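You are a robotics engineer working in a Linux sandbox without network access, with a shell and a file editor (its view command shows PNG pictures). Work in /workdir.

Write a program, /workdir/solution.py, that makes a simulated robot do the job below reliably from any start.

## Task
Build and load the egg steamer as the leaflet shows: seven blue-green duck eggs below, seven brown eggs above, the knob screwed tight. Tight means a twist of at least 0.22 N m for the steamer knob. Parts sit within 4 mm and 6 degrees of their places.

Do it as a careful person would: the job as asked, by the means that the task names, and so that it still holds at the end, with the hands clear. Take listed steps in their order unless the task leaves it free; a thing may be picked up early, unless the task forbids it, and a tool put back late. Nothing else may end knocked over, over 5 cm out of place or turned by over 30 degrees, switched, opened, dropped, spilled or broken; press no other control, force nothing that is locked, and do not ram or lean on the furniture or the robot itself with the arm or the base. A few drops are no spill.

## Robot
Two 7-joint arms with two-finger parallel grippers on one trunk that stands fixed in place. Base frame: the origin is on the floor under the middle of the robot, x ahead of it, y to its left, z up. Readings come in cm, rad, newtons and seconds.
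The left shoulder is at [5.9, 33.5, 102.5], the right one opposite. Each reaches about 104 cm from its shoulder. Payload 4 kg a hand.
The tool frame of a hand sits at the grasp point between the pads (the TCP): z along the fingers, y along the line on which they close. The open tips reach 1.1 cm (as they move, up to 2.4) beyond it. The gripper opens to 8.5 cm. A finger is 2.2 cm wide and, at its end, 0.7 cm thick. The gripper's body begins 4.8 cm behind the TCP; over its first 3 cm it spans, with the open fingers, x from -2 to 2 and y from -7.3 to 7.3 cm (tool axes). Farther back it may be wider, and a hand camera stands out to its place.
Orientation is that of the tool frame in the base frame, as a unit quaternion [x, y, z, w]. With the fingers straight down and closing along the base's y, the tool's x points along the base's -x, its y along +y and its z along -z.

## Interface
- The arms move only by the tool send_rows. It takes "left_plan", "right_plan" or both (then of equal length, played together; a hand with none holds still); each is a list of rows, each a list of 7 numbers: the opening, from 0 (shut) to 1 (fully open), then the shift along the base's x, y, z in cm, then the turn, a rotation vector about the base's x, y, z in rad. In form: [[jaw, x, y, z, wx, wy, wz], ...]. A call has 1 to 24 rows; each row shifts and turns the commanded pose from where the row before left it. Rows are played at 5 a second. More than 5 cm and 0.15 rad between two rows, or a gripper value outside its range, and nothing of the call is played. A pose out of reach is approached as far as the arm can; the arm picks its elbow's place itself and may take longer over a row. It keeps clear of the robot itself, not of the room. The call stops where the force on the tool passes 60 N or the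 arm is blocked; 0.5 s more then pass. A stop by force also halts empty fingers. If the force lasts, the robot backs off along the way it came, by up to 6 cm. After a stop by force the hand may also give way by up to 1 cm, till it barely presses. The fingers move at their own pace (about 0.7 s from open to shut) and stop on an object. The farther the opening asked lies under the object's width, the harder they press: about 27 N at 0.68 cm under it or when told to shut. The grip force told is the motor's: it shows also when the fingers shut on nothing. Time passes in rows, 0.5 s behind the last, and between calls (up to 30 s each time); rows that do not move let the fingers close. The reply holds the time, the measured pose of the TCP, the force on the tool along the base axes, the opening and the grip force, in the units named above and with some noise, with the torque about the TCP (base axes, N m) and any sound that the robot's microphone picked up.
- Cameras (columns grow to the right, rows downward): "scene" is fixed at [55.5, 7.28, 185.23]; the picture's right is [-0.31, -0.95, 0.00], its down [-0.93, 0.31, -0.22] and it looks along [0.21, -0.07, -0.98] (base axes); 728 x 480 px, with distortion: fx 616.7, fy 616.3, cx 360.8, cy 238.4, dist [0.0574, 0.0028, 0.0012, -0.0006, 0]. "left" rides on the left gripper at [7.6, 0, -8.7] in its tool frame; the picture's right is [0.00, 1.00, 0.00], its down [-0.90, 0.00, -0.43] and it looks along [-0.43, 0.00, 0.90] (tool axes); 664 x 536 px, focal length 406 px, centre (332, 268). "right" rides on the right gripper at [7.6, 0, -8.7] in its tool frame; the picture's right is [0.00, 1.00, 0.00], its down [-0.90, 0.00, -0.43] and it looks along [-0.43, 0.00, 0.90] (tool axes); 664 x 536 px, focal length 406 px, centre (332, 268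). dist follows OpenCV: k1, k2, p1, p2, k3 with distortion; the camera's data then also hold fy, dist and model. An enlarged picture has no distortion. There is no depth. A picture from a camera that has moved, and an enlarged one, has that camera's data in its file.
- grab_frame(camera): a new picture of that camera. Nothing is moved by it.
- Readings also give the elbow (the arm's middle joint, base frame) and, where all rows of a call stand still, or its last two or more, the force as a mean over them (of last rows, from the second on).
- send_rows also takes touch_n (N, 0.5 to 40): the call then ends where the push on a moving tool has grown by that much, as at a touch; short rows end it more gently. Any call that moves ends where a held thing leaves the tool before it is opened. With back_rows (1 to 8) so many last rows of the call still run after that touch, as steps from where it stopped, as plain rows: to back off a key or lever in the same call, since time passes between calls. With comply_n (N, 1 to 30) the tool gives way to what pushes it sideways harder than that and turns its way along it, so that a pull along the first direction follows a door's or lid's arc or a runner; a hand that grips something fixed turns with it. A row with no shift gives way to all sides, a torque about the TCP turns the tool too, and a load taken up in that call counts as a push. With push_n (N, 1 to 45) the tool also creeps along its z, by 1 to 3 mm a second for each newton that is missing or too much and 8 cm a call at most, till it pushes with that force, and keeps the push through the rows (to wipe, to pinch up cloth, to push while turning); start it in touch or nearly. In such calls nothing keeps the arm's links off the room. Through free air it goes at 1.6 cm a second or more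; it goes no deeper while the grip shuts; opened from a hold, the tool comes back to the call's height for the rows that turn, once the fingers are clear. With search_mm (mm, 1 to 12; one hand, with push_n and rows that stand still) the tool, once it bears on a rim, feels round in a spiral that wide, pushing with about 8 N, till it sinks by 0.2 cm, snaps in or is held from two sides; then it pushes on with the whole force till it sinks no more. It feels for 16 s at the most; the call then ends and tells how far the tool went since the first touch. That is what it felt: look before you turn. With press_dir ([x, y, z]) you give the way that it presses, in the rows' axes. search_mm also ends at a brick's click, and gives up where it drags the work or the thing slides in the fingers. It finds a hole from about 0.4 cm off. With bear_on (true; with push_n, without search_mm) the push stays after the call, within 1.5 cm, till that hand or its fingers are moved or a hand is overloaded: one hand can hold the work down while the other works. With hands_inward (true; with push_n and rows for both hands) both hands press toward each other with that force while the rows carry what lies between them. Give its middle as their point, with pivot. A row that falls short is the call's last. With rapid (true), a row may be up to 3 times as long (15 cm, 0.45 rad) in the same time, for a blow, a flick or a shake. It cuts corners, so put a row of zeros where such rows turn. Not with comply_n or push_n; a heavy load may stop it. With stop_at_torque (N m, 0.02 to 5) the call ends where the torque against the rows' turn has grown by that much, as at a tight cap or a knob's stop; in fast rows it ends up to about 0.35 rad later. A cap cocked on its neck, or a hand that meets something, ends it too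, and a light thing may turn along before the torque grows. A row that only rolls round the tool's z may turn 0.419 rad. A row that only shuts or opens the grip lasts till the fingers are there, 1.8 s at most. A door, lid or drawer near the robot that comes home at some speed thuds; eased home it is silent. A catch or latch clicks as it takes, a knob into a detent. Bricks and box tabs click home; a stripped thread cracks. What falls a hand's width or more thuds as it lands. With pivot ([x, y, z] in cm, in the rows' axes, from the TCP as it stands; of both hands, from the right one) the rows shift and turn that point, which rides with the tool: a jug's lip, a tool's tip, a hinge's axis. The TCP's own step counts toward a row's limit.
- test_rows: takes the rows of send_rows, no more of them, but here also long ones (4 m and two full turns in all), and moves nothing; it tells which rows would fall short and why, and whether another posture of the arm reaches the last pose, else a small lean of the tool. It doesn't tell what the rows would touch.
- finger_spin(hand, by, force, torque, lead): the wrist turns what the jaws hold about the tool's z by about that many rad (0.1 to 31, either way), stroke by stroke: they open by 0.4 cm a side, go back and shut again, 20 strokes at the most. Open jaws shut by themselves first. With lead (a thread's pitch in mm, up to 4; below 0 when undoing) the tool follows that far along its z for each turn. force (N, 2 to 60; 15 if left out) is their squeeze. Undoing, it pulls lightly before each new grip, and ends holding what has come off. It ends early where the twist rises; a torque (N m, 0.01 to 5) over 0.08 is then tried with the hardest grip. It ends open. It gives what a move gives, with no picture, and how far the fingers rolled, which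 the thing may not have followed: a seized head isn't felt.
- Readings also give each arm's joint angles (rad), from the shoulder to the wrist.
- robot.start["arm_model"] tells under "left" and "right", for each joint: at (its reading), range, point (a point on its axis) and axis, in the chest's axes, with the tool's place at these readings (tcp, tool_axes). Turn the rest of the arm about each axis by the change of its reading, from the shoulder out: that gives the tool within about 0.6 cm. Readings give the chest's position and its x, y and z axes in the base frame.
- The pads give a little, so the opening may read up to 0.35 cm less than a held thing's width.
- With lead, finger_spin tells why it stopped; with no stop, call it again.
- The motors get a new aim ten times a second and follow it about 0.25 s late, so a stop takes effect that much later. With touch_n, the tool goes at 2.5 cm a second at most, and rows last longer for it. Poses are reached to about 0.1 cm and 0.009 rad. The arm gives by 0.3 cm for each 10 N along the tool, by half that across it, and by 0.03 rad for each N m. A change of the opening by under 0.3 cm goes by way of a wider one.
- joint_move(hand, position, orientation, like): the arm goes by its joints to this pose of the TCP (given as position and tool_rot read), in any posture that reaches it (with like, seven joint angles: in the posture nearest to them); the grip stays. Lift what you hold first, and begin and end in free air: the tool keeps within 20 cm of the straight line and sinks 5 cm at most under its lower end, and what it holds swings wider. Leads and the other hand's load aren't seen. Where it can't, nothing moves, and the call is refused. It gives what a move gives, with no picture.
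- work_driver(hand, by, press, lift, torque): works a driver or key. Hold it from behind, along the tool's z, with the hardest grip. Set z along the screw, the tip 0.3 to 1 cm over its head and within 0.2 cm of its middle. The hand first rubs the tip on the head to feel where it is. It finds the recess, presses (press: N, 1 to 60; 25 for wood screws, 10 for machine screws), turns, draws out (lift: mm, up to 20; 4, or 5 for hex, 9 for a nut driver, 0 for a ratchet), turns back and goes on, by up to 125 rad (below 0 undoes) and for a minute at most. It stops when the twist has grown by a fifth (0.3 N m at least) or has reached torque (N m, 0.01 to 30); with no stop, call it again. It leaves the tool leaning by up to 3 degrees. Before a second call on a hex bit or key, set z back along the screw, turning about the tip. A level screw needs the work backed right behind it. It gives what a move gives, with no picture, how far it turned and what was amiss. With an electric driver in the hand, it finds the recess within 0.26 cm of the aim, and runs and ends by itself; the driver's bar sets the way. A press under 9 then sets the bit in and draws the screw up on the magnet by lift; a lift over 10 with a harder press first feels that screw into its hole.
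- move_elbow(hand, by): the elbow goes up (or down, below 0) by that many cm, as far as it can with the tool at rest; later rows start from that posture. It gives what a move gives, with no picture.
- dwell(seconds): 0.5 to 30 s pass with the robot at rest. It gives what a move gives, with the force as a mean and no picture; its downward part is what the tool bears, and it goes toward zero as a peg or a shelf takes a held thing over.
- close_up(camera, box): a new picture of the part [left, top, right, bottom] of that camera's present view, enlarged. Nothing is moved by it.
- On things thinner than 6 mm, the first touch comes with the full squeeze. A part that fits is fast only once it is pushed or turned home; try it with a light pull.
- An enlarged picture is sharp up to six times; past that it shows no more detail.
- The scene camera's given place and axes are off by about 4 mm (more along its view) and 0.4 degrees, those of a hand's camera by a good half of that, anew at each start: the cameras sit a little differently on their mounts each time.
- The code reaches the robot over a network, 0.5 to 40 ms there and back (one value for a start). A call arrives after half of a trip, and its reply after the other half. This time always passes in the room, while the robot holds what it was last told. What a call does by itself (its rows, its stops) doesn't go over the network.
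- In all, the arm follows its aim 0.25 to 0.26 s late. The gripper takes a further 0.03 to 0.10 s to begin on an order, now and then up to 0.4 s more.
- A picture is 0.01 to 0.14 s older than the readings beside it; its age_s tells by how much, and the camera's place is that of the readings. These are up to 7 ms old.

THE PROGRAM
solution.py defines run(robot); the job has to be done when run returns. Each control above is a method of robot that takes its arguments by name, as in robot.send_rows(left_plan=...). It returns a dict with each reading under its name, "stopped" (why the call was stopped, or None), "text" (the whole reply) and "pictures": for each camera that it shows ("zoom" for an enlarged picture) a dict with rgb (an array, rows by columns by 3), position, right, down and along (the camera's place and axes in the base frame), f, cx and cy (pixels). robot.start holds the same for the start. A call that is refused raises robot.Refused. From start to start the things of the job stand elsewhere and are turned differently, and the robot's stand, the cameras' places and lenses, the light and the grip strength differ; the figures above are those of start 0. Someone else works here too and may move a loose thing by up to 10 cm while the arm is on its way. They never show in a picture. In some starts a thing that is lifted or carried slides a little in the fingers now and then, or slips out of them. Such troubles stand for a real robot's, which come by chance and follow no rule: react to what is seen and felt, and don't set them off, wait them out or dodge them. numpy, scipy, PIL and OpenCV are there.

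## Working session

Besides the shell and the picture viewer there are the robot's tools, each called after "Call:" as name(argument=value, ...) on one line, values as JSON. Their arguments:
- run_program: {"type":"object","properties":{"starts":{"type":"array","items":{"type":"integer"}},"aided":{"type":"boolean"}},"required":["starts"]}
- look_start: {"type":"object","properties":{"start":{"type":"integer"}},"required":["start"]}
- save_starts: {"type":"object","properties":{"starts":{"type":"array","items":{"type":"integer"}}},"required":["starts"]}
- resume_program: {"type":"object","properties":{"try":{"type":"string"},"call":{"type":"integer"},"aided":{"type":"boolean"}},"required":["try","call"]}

Start 0 reads:
t: 0.0
left_position: [42.48, 17.58, 106.18]
left_tool_rot: [0.0, 1.0, 0.0, 0.0]
left_wrist_force: [0.7, -0.4, 0.1]
left_wrist_torque: [0.01, -0.01, -0.03]
left_gripper_width: 8.51
left_grip_force: 0.0
left_joint angles: [-0.101, 0.272, -0.656, 1.55, 0.168, 1.377, 2.573]
left_elbow: [16.87, 34.8, 143.12]
right_position: [43.08, -16.06, 108.68]
right_tool_rot: [0.0, 1.0, 0.0, 0.0]
right_wrist_force: [0.5, -0.2, 0.1]
right_wrist_torque: [0.02, 0.02, -0.04]
right_gripper_width: 8.53
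right_grip_force: 0.0
right_joint angles: [-0.134, 0.318, -0.784, 1.443, 0.223, 1.471, 2.496]
right_elbow: [18.23, -35.47, 142.53]
chest position: [-0.01, 0.01, 102.48]
chest axes: [[1.0, 0.0, 0.0], [0.0, 1.0, 0.0], [0.0, 0.0, 1.0]]
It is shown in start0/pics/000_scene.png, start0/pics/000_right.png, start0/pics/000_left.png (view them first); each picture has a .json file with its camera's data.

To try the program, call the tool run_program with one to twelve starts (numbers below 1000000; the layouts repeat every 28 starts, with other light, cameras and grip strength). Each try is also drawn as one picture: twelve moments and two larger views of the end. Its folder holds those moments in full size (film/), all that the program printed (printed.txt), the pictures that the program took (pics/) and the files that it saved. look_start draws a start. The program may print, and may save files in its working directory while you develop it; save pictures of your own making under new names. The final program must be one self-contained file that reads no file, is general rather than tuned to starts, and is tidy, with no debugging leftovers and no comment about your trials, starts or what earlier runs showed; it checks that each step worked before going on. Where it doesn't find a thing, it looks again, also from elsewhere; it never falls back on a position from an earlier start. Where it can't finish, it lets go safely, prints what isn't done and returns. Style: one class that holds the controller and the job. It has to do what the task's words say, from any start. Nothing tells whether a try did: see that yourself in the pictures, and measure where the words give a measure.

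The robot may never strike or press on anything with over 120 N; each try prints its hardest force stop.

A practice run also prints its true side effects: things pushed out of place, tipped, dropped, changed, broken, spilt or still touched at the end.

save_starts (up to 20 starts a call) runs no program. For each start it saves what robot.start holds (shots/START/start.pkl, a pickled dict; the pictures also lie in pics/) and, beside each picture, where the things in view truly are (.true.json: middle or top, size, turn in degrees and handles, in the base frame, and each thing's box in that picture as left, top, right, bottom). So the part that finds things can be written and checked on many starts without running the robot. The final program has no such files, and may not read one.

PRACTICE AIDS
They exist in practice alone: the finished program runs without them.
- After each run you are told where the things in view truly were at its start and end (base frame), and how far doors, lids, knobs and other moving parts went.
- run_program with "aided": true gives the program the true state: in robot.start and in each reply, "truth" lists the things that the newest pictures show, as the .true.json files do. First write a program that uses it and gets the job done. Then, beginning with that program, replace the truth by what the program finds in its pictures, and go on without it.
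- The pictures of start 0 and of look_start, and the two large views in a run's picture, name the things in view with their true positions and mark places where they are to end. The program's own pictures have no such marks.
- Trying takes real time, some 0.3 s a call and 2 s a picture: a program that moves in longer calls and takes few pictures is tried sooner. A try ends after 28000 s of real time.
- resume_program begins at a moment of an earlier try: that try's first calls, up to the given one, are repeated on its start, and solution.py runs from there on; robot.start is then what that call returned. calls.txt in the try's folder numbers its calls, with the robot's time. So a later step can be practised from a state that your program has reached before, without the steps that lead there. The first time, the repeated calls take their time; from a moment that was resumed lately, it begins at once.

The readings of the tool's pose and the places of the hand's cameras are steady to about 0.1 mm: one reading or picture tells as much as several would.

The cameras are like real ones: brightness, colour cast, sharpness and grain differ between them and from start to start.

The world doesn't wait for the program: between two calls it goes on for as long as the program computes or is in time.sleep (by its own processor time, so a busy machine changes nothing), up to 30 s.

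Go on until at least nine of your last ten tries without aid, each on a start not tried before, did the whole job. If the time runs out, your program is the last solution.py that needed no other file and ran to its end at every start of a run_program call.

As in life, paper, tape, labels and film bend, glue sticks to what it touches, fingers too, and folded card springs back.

```bash
cd /workdir; ls -laR . | head -50; cat start0/pics/*.json; nproc; free -g; python3 -V
```

```text
.:
total 16
drwxr-xr-x  4 agent agent 4096 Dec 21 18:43 .
drwxr-xr-x 22 root  root  4096 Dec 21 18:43 ..
drwxr-xr-x  2 agent agent 4096 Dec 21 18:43 pics
drwxr-xr-x  3 agent agent 4096 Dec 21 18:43 start0

./pics:
total 8
drwxr-xr-x 2 agent agent 4096 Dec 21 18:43 .
drwxr-xr-x 4 agent agent 4096 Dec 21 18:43 ..

./start0:
total 12
drwxr-xr-x 3 agent agent 4096 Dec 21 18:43 .
drwxr-xr-x 4 agent agent 4096 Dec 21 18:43 ..
drwxr-xr-x 2 agent agent 4096 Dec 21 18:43 pics

./start0/pics:
total 1256
drwxr-xr-x 2 agent agent   4096 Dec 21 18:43 .
drwxr-xr-x 3 agent agent   4096 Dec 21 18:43 ..
-rw-r--r-- 1 agent agent    189 Jan  1  1970 000_left.json
-rw-r--r-- 1 agent agent 399956 Jan  1  1970 000_left.png
-rw-r--r-- 1 agent agent    195 Jan  1  1970 000_right.json
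-rw-r--r-- 1 agent agent 407368 Jan  1  1970 000_right.png
-rw-r--r-- 1 agent agent    272 Jan  1  1970 000_scene.json
-rw-r--r-- 1 agent agent 453654 Jan  1  1970 000_scene.png
{"position": [34.92, 17.55, 114.81], "right": [0.0, 1.0, 0.001], "down": [0.9025, -0.0005, 0.4307], "along": [0.4307, 0.0009, -0.9025], "f": 406.0, "cx": 332.0, "cy": 268.0, "age_s": 0.029}{"position": [35.51, -16.06, 117.37], "right": [-0.0002, 1.0, 0.0015], "down": [0.9025, -0.0005, 0.4307], "along": [0.4307, 0.0015, -0.9025], "f": 406.0, "cx": 332.0, "cy": 268.0, "age_s": 0.026}{"position": [55.5, 7.28, 185.23], "right": [-0.3148, -0.9492, 0.0], "down": [-0.9257, 0.307, -0.2209], "along": [0.2097, -0.0696, -0.9753], "f": 616.7, "cx": 360.8, "cy": 238.4, "fy": 616.3, "dist": [0.0574, 0.0028, 0.0012, -0.0006, 0], "model": "radial", "age_s": 0.074}2
               total        used        free      shared  buff/cache   available
Mem:               3           0           3           0           0           3
Swap:              0           0           0
Python 3.13.15
```

View /workdir/start0/pics/000_scene.png

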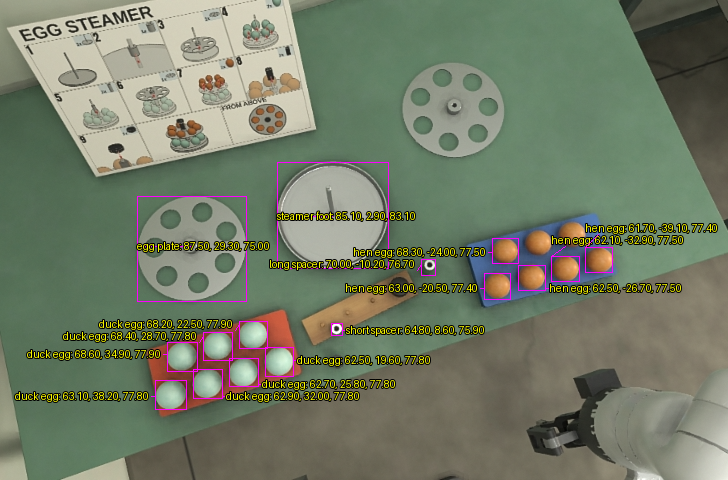

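View /workdir/start0/pics/000_right.png

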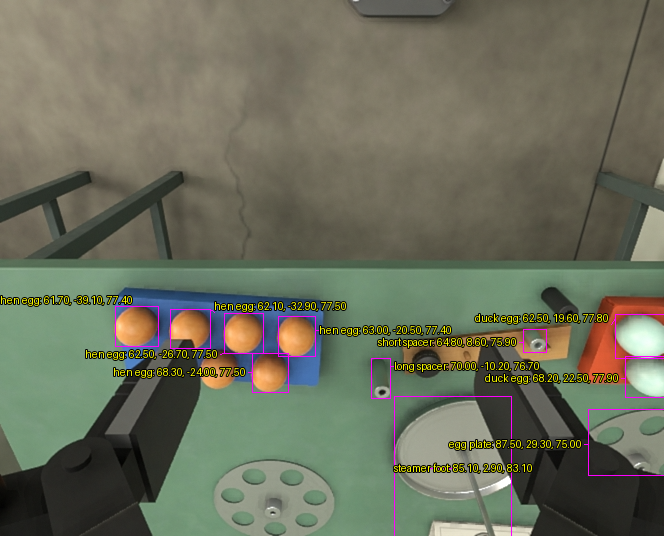

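View /workdir/start0/pics/000_left.png

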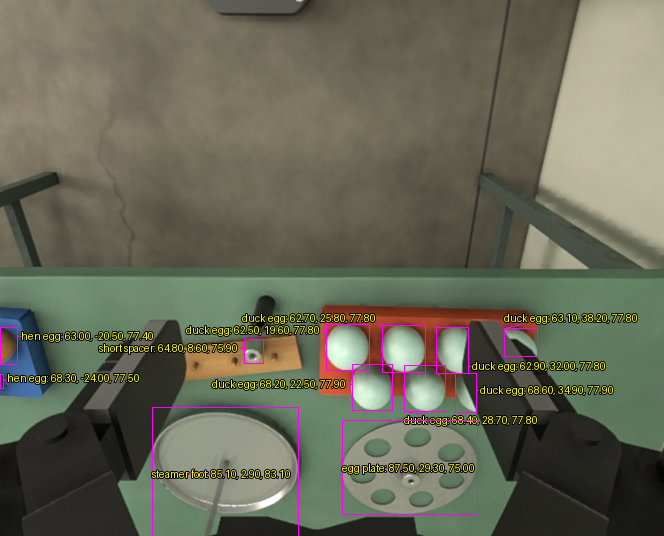

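Call:
save_starts(starts=[0,1,2,3,4,5,6,7,8,9,10,11,12,13])

```text
shots/0: start.pkl, pics/000_scene.true.json, pics/000_right.true.json, pics/000_left.true.json
shots/1: start.pkl, pics/000_scene.true.json, pics/000_right.true.json, pics/000_left.true.json
shots/2: start.pkl, pics/000_scene.true.json, pics/000_right.true.json, pics/000_left.true.json
shots/3: start.pkl, pics/000_scene.true.json, pics/000_right.true.json, pics/000_left.true.json
shots/4: start.pkl, pics/000_scene.true.json, pics/000_right.true.json, pics/000_left.true.json
shots/5: start.pkl, pics/000_scene.true.json, pics/000_right.true.json, pics/000_left.true.json
shots/6: start.pkl, pics/000_scene.true.json, pics/000_right.true.json, pics/000_left.true.json
shots/7: start.pkl, pics/000_scene.true.json, pics/000_right.true.json, pics/000_left.true.json
shots/8: start.pkl, pics/000_scene.true.json, pics/000_right.true.json, pics/000_left.true.json
shots/9: start.pkl, pics/000_scene.true.json, pics/000_right.true.json, pics/000_left.true.json
shots/10: start.pkl, pics/000_scene.true.json, pics/000_right.true.json, pics/000_left.true.json
shots/11: start.pkl, pics/000_scene.true.json, pics/000_right.true.json, pics/000_left.true.json
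shots/12: start.pkl, pics/000_scene.true.json, pics/000_right.true.json, pics/000_left.true.json
shots/13: start.pkl, pics/000_scene.true.json, pics/000_right.true.json, pics/000_left.true.json
```

```bash
cd /workdir; cat > solution.py <<'EOF'
from PIL import Image
def run(robot):
    s = robot.start
    print({k:(v if k not in('pictures',) else list(v)) for k,v in s.items()})
    for i,box in enumerate([[0,0,330,190],[0,20,120,110],[90,10,210,100],[180,0,300,90],[50,80,170,180],[140,60,260,160],[210,50,330,150],[290,250,450,360],[270,150,400,280],[390,50,520,170]]):
        r = robot.close_up(camera='scene', box=box)
        p=r['pictures']['zoom']
        print(box,p['rgb'].shape,{k:v for k,v in p.items() if k!='rgb'}, r['t'] if 't' in r else None)
    print(r['text'])
EOF
```

```text
(no output)
```

Call:
run_program(starts=[0], aided=true)

```text
start 0: the program ran to its end; ended at 1 s after 10 calls; force stops 0; side effects: none; picture: runs/002_start0/film.png
truly, at the start (base frame, cm): steamer foot middle [85.1, 2.9, 83.1], turned -99.0 degrees; short spacer middle [64.8, 8.6, 75.9], turned -87.0 degrees; duck egg middle [63.1, 38.2, 77.8], turned 7.0 degrees; duck egg middle [62.9, 32.0, 77.8], turned -11.0 degrees; duck egg middle [62.7, 25.8, 77.8], turned 7.0 degrees; duck egg middle [62.5, 19.6, 77.8], turned 22.0 degrees; duck egg middle [68.6, 34.9, 77.9], turned 5.0 degrees; duck egg middle [68.4, 28.7, 77.8], turned 178.0 degrees; duck egg middle [68.2, 22.5, 77.9], turned -8.0 degrees; egg plate middle [87.5, 29.3, 75.0], turned 8.0 degrees; long spacer middle [70.0, -10.2, 76.7], turned 82.0 degrees; hen egg middle [63.0, -20.5, 77.4], turned 86.0 degrees; hen egg middle [62.5, -26.7, 77.5], turned -47.0 degrees; hen egg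 middle [62.1, -32.9, 77.5], turned 39.0 degrees; hen egg middle [61.7, -39.1, 77.4], turned -151.0 degrees; hen egg middle [68.3, -24.0, 77.5], turned 16.0 degrees
truly, at the end (base frame, cm): steamer foot middle [85.1, 2.9, 83.1], turned -99.0 degrees; short spacer middle [64.8, 8.6, 75.9], turned -87.0 degrees; duck egg middle [63.1, 38.2, 77.8], turned 7.0 degrees; duck egg middle [62.9, 32.0, 77.8], turned -11.0 degrees; duck egg middle [62.7, 25.8, 77.8], turned 7.0 degrees; duck egg middle [62.5, 19.6, 77.8], turned 22.0 degrees; duck egg middle [68.6, 34.9, 77.9], turned 5.0 degrees; duck egg middle [68.4, 28.7, 77.8], turned 178.0 degrees; duck egg middle [68.2, 22.5, 77.9], turned -8.0 degrees; egg plate middle [87.5, 29.3, 75.0], turned 8.0 degrees; long spacer middle [70.0, -10.2, 76.7], turned 82.0 degrees; hen egg middle [63.0, -20.5, 77.4], turned 86.0 degrees; hen egg middle [62.5, -26.7, 77.5], turned -47.0 degrees; hen egg middle [62.1, -32.9, 77.5], turned 39.0 degrees; hen egg middle [61.7, -39.1, 77.4], turned -151.0 degrees; hen egg middle [68.3, -24.0, 77.5], turned 16.0 degrees
] (479, 728, 3) {'position': array([ 55.5 ,   7.28, 185.23]), 'right': array([-0.3148, -0.9492,  0.    ]), 'down': array([-0.9257,  0.307 , -0.2209]), 'along': array([ 0.2097, -0.0696, -0.9753]), 'f': 3301.7, 'cx': 1943.3, 'cy': 1153.4, 'age_s': 0.101} None
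[90, 10, 210, 100] (479, 728, 3) {'position': array([ 55.5 ,   7.28, 185.23]), 'right': array([-0.3148, -0.9492,  0.    ]), 'down': array([-0.9257,  0.307 , -0.2209]), 'along': array([ 0.2097, -0.0696, -0.9753]), 'f': 3298.8, 'cx': 1477.1, 'cy': 1210.5, 'age_s': 0.095} None
[180, 0, 300, 90] (479, 728, 3) {'position': array([ 55.5 ,   7.28, 185.23]), 'right': array([-0.3148, -0.9492,  0.    ]), 'down': array([-0.9257,  0.307 , -0.2209]), 'along': array([ 0.2097, -0.0696, -0.9753]), 'f': 3307.6, 'cx': 1006.4, 'cy': 1269.5, 'age_s': 0.088} None
[50, 80, 170, 180] (479, 728, 3) {'position': array([ 55.5 ,   7.28, 185.23]), 'right': array([-0.3148, -0.9492,  0.    ]), 'down': array([-0.9257,  0.307 , -0.2209]), 'along': array([ 0.2097, -0.0696, -0.9753]), 'f': 2967.6, 'cx': 1555.1, 'cy': 756.6, 'age_s': 0.092} None
[140, 60, 260, 160] (479, 728, 3) {'position': array([ 55.5 ,   7.28, 185.23]), 'right': array([-0.3148, -0.9492,  0.    ]), 'down': array([-0.9257,  0.307 , -0.2209]), 'along': array([ 0.2097, -0.0696, -0.9753]), 'f': 2965.2, 'cx': 1130.9, 'cy': 853.6, 'age_s': 0.085} None
[210, 50, 330, 150] (479, 728, 3) {'position': array([ 55.5 ,   7.28, 185.23]), 'right': array([-0.3148, -0.9492,  0.    ]), 'down': array([-0.9257,  0.307 , -0.2209]), 'along': array([ 0.2097, -0.0696, -0.9753]), 'f': 2965.2, 'cx': 798.2, 'cy': 902.5, 'age_s': 0.078} None
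[290, 250, 450, 360] (479, 728, 3) {'position': array([ 55.5 ,   7.28, 185.23]), 'right': array([-0.3148, -0.9492,  0.    ]), 'down': array([-0.9257,  0.307 , -0.2209]), 'along': array([ 0.2097, -0.0696, -0.9753]), 'f': 2690.9, 'cx': 323.7, 'cy': -50.7, 'age_s': 0.082} None
[270, 150, 400, 280] (479, 728, 3) {'position': array([ 55.5 ,   7.28, 185.23]), 'right': array([-0.3148, -0.9492,  0.    ]), 'down': array([-0.9257,  0.307 , -0.2209]), 'along': array([ 0.2097, -0.0696, -0.9753]), 'f': 2272.2, 'cx': 458.7, 'cy': 325.7, 'age_s': 0.085} None
[390, 50, 520, 170] (479, 728, 3) {'position': array([ 55.5 ,   7.28, 185.23]), 'right': array([-0.3148, -0.9492,  0.    ]), 'down': array([-0.9257,  0.307 , -0.2209]), 'along': array([ 0.2097, -0.0696, -0.9753]), 'f': 2471.3, 'cx': -12.2, 'cy': 752.1, 'age_s': 0.079} None
4.01 times; it has an f, cx and cy of its own
```

```bash
cd /workdir; ls -R runs/002_start0 | head -60; cat runs/002_start0/printed.txt | head -c 9000; echo; cat shots/0/pics/000_scene.true.json
```

```text
runs/002_start0:
calls.txt
film
film.png
pics
printed.txt
solution.py

runs/002_start0/film:
00_0s.png
01_0s.png
02_0s.png
03_0s.png
04_0s.png
05_0s.png
06_1s.png
07_1s.png
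08_1s.png
09_1s.png
10_1s.png
11_1s.png

runs/002_start0/pics:
000_left.json
000_left.png
000_right.json
000_right.png
000_scene.json
000_scene.png
001_zoom.json
001_zoom.png
002_zoom.json
002_zoom.png
003_zoom.json
003_zoom.png
004_zoom.json
004_zoom.png
005_zoom.json
005_zoom.png
006_zoom.json
006_zoom.png
007_zoom.json
007_zoom.png
008_zoom.json
008_zoom.png
009_zoom.json
009_zoom.png
010_zoom.json
010_zoom.png
{'stopped': None, 'text': 't: 0.0\nleft_position: [42.48, 17.58, 106.18]\nleft_tool_rot: [0.0, 1.0, 0.0, 0.0]\nleft_wrist_force: [0.7, -0.4, 0.1]\nleft_wrist_torque: [0.01, -0.01, -0.03]\nleft_gripper_width: 8.51\nleft_grip_force: 0.0\nleft_joint angles: [-0.101, 0.272, -0.656, 1.55, 0.168, 1.377, 2.573]\nleft_elbow: [16.87, 34.8, 143.12]\nright_position: [43.08, -16.06, 108.68]\nright_tool_rot: [0.0, 1.0, 0.0, 0.0]\nright_wrist_force: [0.5, -0.2, 0.1]\nright_wrist_torque: [0.02, 0.02, -0.04]\nright_gripper_width: 8.53\nright_grip_force: 0.0\nright_joint angles: [-0.134, 0.318, -0.784, 1.443, 0.223, 1.471, 2.496]\nright_elbow: [18.23, -35.47, 142.53]\nchest position: [-0.01, 0.01, 102.48]\nchest axes: [[1.0, 0.0, 0.0], [0.0, 1.0, 0.0], [0.0, 0.0, 1.0]]', 't': 0.0, 'left_position': [42.48, 17.58, 106.18], 'left_tool_rot': [0.0, 1.0, 0.0, 0.0], 'left_wrist_force': [0.7, -0.4, 0.1], 'left_wrist_torque': [0.01, -0.01, -0.03], 'left_gripper_width': 8.51, 'left_grip_force': 0.0, 'left_joint angles': [-0.101, 0.272, -0.656, 1.55, 0.168, 1.377, 2.573], 'left_elbow': [16.87, 34.8, 143.12], 'right_position': [43.08, -16.06, 108.68], 'right_tool_rot': [0.0, 1.0, 0.0, 0.0], 'right_wrist_force': [0.5, -0.2, 0.1], 'right_wrist_torque': [0.02, 0.02, -0.04], 'right_gripper_width': 8.53, 'right_grip_force': 0.0, 'right_joint angles': [-0.134, 0.318, -0.784, 1.443, 0.223, 1.471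, 2.496], 'right_elbow': [18.23, -35.47, 142.53], 'chest position': [-0.01, 0.01, 102.48], 'chest axes': [[1.0, 0.0, 0.0], [0.0, 1.0, 0.0], [0.0, 0.0, 1.0]], 'truth': [{'name': 'steamer foot', 'centre': [85.1, 2.9, 83.1], 'size': [20.4, 20.4, 18.3], 'yaw': -99.0, 'tilt': 0, 'foot_top_z': [74.0, 92.3]}, {'name': 'short spacer', 'centre': [64.8, 8.6, 75.9], 'size': [1.9, 1.9, 2.2], 'yaw': -87.0, 'tilt': 0, 'foot_top_z': [74.8, 77.0]}, {'name': 'duck egg', 'centre': [63.1, 38.2, 77.8], 'size': [6.0, 4.6, 4.7], 'yaw': 7.0, 'tilt': 90, 'foot_top_z': [74.8, 80.8]}, {'name': 'duck egg', 'centre': [62.9, 32.0, 77.8], 'size': [6.0, 4.6, 4.7], 'yaw': -11.0, 'tilt': 90, 'foot_top_z': [74.8, 80.8]}, {'name': 'duck egg', 'centre': [62.7, 25.8, 77.8], 'size': [6.0, 4.6, 4.7], 'yaw': 7.0, 'tilt': 90, 'foot_top_z': [74.8, 80.8]}, {'name': 'duck egg', 'centre': [62.5, 19.6, 77.8], 'size': [6.0, 4.6, 4.7], 'yaw': 22.0, 'tilt': 90, 'foot_top_z': [74.8, 80.8]}, {'name': 'duck egg', 'centre': [68.6, 34.9, 77.9], 'size': [6.0, 4.6, 4.7], 'yaw': 5.0, 'tilt': 90, 'foot_top_z': [74.8, 80.9]}, {'name': 'duck egg', 'centre': [68.4, 28.7, 77.8], 'size': [6.0, 4.6, 4.7], 'yaw': 178.0, 'tilt': 90, 'foot_top_z': [74.8, 80.8]}, {'name': 'duck egg', 'centre': [68.2, 22.5, 77.9], 'size': [6.0, 4.6, 4.7], 'yaw': -8.0, 'tilt': 90, 'foot_top_z': [74.8, 80.9]}, {'name': 'egg plate', 'centre': [87.5, 29.3, 75.0], 'size': [19.6, 19.6, 2.0], 'yaw': 8.0, 'tilt': 0, 'foot_top_z': [74.0, 76.0]}, {'name': 'long spacer', 'centre': [70.0, -10.2, 76.7], 'size': [1.9, 1.9, 5.5], 'yaw': 82.0, 'tilt': 0, 'foot_top_z': [74.0, 79.5]}, {'name': 'hen egg', 'centre': [63.0, -20.5, 77.4], 'size': [5.6, 4.3, 4.4], 'yaw': 86.0, 'tilt': 90, 'foot_top_z': [74.6, 80.3]}, {'name': 'hen egg', 'centre': [62.5, -26.7, 77.5], 'size': [5.6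, 4.3, 4.4], 'yaw': -47.0, 'tilt': 90, 'foot_top_z': [74.6, 80.3]}, {'name': 'hen egg', 'centre': [62.1, -32.9, 77.5], 'size': [5.6, 4.3, 4.4], 'yaw': 39.0, 'tilt': 90, 'foot_top_z': [74.6, 80.3]}, {'name': 'hen egg', 'centre': [61.7, -39.1, 77.4], 'size': [5.6, 4.3, 4.4], 'yaw': -151.0, 'tilt': 90, 'foot_top_z': [74.6, 80.3]}, {'name': 'hen egg', 'centre': [68.3, -24.0, 77.5], 'size': [5.6, 4.3, 4.4], 'yaw': 16.0, 'tilt': 90, 'foot_top_z': [74.7, 80.3]}], 'pictures': ['scene', 'right', 'left'], 'arm_model': {'left': {'at': [-0.10105, 0.27297, -0.65555, 1.5495, 0.16825, 1.37637, 2.57244], 'range': [[-3.05433, 3.05433], [-2.19911, 2.19911], [-3.05433, 3.05433], [0.03491, 2.53073], [-3.05433, 3.05433], [-2.04204, 2.04204], [-3.05433, 3.05433]], 'point': [[6.0, 33.0, -12.84], [5.95, 33.53, 0.0], [11.52, 34.74, 20.26], [16.84, 34.77, 40.62], [33.75, 23.21, 36.7], [42.49, 17.6, 34.66], [42.49, 17.58, 17.91]], 'axis': [[0.0, 0.0, -1.0], [-0.1009, 0.9949, 0.0], [0.2682, 0.0272, 0.963], [0.5041, 0.8479, -0.1643], [0.8265, -0.5288, -0.1931], [0.5389, 0.8424, 0.0], [0.0001, -0.0001, -1.0]], 'slides': [False, False, False, False, False, False, False], 'tcp': [42.49, 17.58, 3.71], 'tool_axes': [[-1.0, -0.0001, -0.0001], [-0.0001, 1.0, -0.0001], [0.0001, -0.0001, -1.0]]}, 'right': {'at': [-0.13491, 0.31713, -0.78365, 1.44391, 0.22288, 1.47131, 2.49582], 'range': [[-3.05433, 3.05433], [-2.19911, 2.19911], [-3.05433, 3.05433], [0.03491, 2.53073], [-3.05433, 3.05433], [-2.04204, 2.04204], [-3.05433, 3.05433]], 'point': [[6.0, -33.0, -12.84], [5.93, -33.53, 0.0], [12.34, -35.05, 19.99], [18.48, -35.43, 40.12], [34.68, -22.44, 38.2], [43.09, -16.08, 37.15], [43.09, -16.06, 20.4]], 'axis': [[0.0, 0.0, 1.0], [0.1346, 0.9909, 0.0], [-0.309, 0.042, -0.9501], [-0.5693, 0.7921, 0.2201], [-0.7948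, -0.5987, 0.0989], [-0.6017, 0.7987, 0.0001], [-0.0003, -0.0004, 1.0]], 'slides': [False, False, False, False, False, False, False], 'tcp': [43.09, -16.06, 6.2], 'tool_axes': [[-1.0, 0.0001, -0.0003], [0.0001, 1.0, 0.0004], [0.0003, 0.0004, -1.0]]}}}
[0, 0, 330, 190] (479, 728, 3) {'position': array([ 55.5 ,   7.28, 185.23]), 'right': array([-0.3148, -0.9492,  0.    ]), 'down': array([-0.9257,  0.307 , -0.2209]), 'along': array([ 0.2097, -0.0696, -0.9753]), 'f': 1389.7, 'cx': 796.7, 'cy': 540.4, 'age_s': 0.108} None
[0, 20, 120, 110] (479, 728, 3) {'position': array([ 55.5 ,   7.28, 185.23]), 'right': array([-0.3148, -0.9492,  0.    ]), 'down': array([-0.9257,  0.307 , -0.2209]), 'along': array([ 0.2097, -0.0696, -0.9753]), 'f': 3301.7, 'cx': 1943.3, 'cy': 1153.4, 'age_s': 0.101} None
[90, 10, 210, 100] (479, 728, 3) {'position': array([ 55.5 ,   7.28, 185.23]), 'right': array([-0.3148, -0.9492,  0.    ]), 'down': array([-0.9257,  0.307 , -0.2209]), 'along': array([ 0.2097, -0.0696, -0.9753]), 'f': 3298.8, 'cx': 1477.1, 'cy': 1210.5, 'age_s': 0.095} None
[180, 0, 300, 90] (479, 728, 3) {'position': array([ 55.5 ,   7.28, 185.23]), 'right': array([-0.3148, -0.9492,  0.    ]), 'down': array([-0.9257,  0.307 , -0.2209]), 'along': array([ 0.2097, -0.0696, -0.9753]), 'f': 3307.6, 'cx': 1006.4, 'cy': 1269.5, 'age_s': 0.088} None
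[50, 80, 170, 180] (479, 728, 3) {'position': array([ 55.5 ,   7.28, 185.23]), 'right': array([-0.3148, -0.9492,  0.    ]), 'down': array([-0.9257,  0.307 , -0.2209]), 'along': array([ 0.2097, -0.0696, -0.9753]), 'f': 2967.6, 'cx': 1555.1, 'cy': 756.6, 'age_s': 0.092} None
[140, 60, 260, 160] (479, 728, 3) {'position': array([ 55.5 ,   7.28, 185.23]), 'right': array([-0.3148, -0.9492,  0.    ]), 'down': array([-0.9257,  0.307 , -0.2209]), 'along': array([ 0.2097, -0.0696, -0.9753]), 'f': 2965.2, 'cx': 1130.9, 'cy': 853.6, 'age_s': 0.085} None
[210, 50, 330, 150] (479, 728, 3) {'position': array([ 55.5 ,   7.28, 185.23]), 'right': array([-0.3148, -0.9492,  0.    ]), 'down': array([-0.9257,  0.307 , -0.2209]), 'along': array([ 0.2097, -0.0696, -0.9753]), 'f': 2965.2, 'cx': 798.2, 'cy': 902.5, 'age_s': 0.078} None
[290, 250, 450, 360] (479, 728, 3) {'position': array([ 55.5 ,   7.28, 185.23]), 'right': array([-0.3148, -0.9492,  0.    ]), 'down': array([-0.9257,  0.307 , -0.2209]), 'along': array([ 0.2097, -0.0696, -0.9753]), 'f': 2690.9, 'cx': 323.7, 'cy': -50.7, 'age_s': 0.082} None
[270, 150, 400, 280] (479, 728, 3) {'position': array([ 55.5 ,   7.28, 185.23]), 'right': array([-0.3148, -0.9492,  0.    ]), 'down': array([-0.9257,  0.307 , -0.2209]), 'along': array([ 0.2097, -0.0696, -0.9753]), 'f': 2272.2, 'cx': 458.7, 'cy': 325.7, 'age_s': 0.085} None
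[390, 50, 520, 170] (479, 728, 3) {'position': array([ 55.5 ,   7.28, 185.23]), 'right': array([-0.3148, -0.9492,  0.    ]), 'down': array([-0.9257,  0.307 , -0.2209]), 'along': array([ 0.2097, -0.0696, -0.9753]), 'f': 2471.3, 'cx': -12.2, 'cy': 752.1, 'age_s': 0.079} None
4.01 times; it has an f, cx and cy of its own

{"time_s": 0.0, "things": [{"name": "steamer foot", "centre": [85.1, 2.9, 83.1], "size": [20.4, 20.4, 18.3], "yaw": -99.0, "tilt": 0, "foot_top_z": [74.0, 92.3], "box": [277, 162, 388, 268]}, {"name": "short spacer", "centre": [64.8, 8.6, 75.9], "size": [1.9, 1.9, 2.2], "yaw": -87.0, "tilt": 0, "foot_top_z": [74.8, 77.0], "box": [331, 323, 342, 335]}, {"name": "duck egg", "centre": [63.1, 38.2, 77.8], "size": [6.0, 4.6, 4.7], "yaw": 7.0, "tilt": 90, "foot_top_z": [74.8, 80.8], "box": [155, 380, 186, 409]}, {"name": "duck egg", "centre": [62.9, 32.0, 77.8], "size": [6.0, 4.6, 4.7], "yaw": -11.0, "tilt": 90, "foot_top_z": [74.8, 80.8], "box": [193, 369, 222, 398]}, {"name": "duck egg", "centre": [62.7, 25.8, 77.8], "size": [6.0, 4.6, 4.7], "yaw": 7.0, "tilt": 90, "foot_top_z": [74.8, 80.8], "box": [229, 358, 258, 386]}, {"name": "duck egg", "centre": [62.5, 19.6, 77.8], "size": [6.0, 4.6, 4.7], "yaw": 22.0, "tilt": 90, "foot_top_z": [74.8, 80.8], "box": [265, 347, 293, 376]}, {"name": "duck egg", "centre": [68.6, 34.9, 77.9], "size": [6.0, 4.6, 4.7], "yaw": 5.0, "tilt": 90, "foot_top_z": [74.8, 80.9], "box": [167, 342, 197, 371]}, {"name": "duck egg", "centre": [68.4, 28.7, 77.8], "size": [6.0, 4.6, 4.7], "yaw": 178.0, "tilt": 90, "foot_top_z": [74.8, 80.8], "box": [203, 332, 232, 360]}, {"name": "duck egg", "centre": [68.2, 22.5, 77.9], "size": [6.0, 4.6, 4.7], "yaw": -8.0, "tilt": 90, "foot_top_z": [74.8, 80.9], "box": [239, 321, 267, 348]}, {"name": "egg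 plate", "centre": [87.5, 29.3, 75.0], "size": [19.6, 19.6, 2.0], "yaw": 8.0, "tilt": 0, "foot_top_z": [74.0, 76.0], "box": [137, 196, 246, 301]}, {"name": "long spacer", "centre": [70.0, -10.2, 76.7], "size": [1.9, 1.9, 5.5], "yaw": 82.0, "tilt": 0, "foot_top_z": [74.0, 79.5], "box": [421, 259, 435, 275]}, {"name": "hen egg", "centre": [63.0, -20.5, 77.4], "size": [5.6, 4.3, 4.4], "yaw": 86.0, "tilt": 90, "foot_top_z": [74.6, 80.3], "box": [484, 273, 510, 299]}, {"name": "hen egg", "centre": [62.5, -26.7, 77.5], "size": [5.6, 4.3, 4.4], "yaw": -47.0, "tilt": 90, "foot_top_z": [74.6, 80.3], "box": [518, 265, 545, 290]}, {"name": "hen egg", "centre": [62.1, -32.9, 77.5], "size": [5.6, 4.3, 4.4], "yaw": 39.0, "tilt": 90, "foot_top_z": [74.6, 80.3], "box": [551, 256, 579, 281]}, {"name": "hen egg", "centre": [61.7, -39.1, 77.4], "size": [5.6, 4.3, 4.4], "yaw": -151.0, "tilt": 90, "foot_top_z": [74.6, 80.3], "box": [585, 247, 612, 272]}, {"name": "hen egg", "centre": [68.3, -24.0, 77.5], "size": [5.6, 4.3, 4.4], "yaw": 16.0, "tilt": 90, "foot_top_z": [74.7, 80.3], "box": [492, 238, 518, 263]}]}
```

View /workdir/runs/002_start0/pics/001_zoom.png

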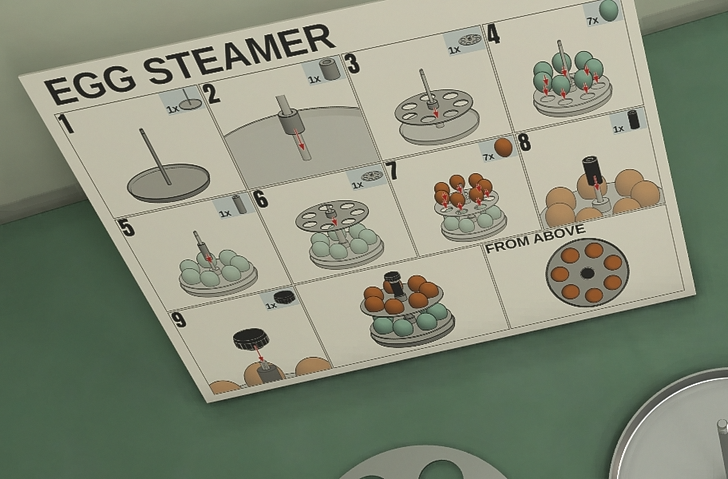

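```bash
cd /workdir; mkdir -p tmp; cat > mont.py <<'EOF'
import sys
from PIL import Image, ImageDraw
def mont(files,out,cols=2,scale=1.0,label=True):
    ims=[Image.open(f).convert('RGB') for f in files]
    ims=[i.resize((int(i.width*scale),int(i.height*scale)),Image.LANCZOS) for i in ims]
    w=max(i.width for i in ims);h=max(i.height for i in ims)
    rows=(len(ims)+cols-1)//cols
    M=Image.new('RGB',(w*cols,h*rows))
    for k,i in enumerate(ims):
        if label: ImageDraw.Draw(i).text((3,3),files[k][-32:],fill=(255,255,0))
        M.paste(i,((k%cols)*w,(k//cols)*h))
    M.save(out)
if __name__=='__main__':
    mont(sys.argv[4:],sys.argv[1],int(sys.argv[2]),float(sys.argv[3]))
EOF
python3 mont.py tmp/a.png 2 1 runs/002_start0/pics/00[2-7]_zoom.png; python3 mont.py tmp/b.png 2 1 runs/002_start0/pics/00[89]_zoom.png runs/002_start0/pics/010_zoom.png
```

```text
(no output)
```

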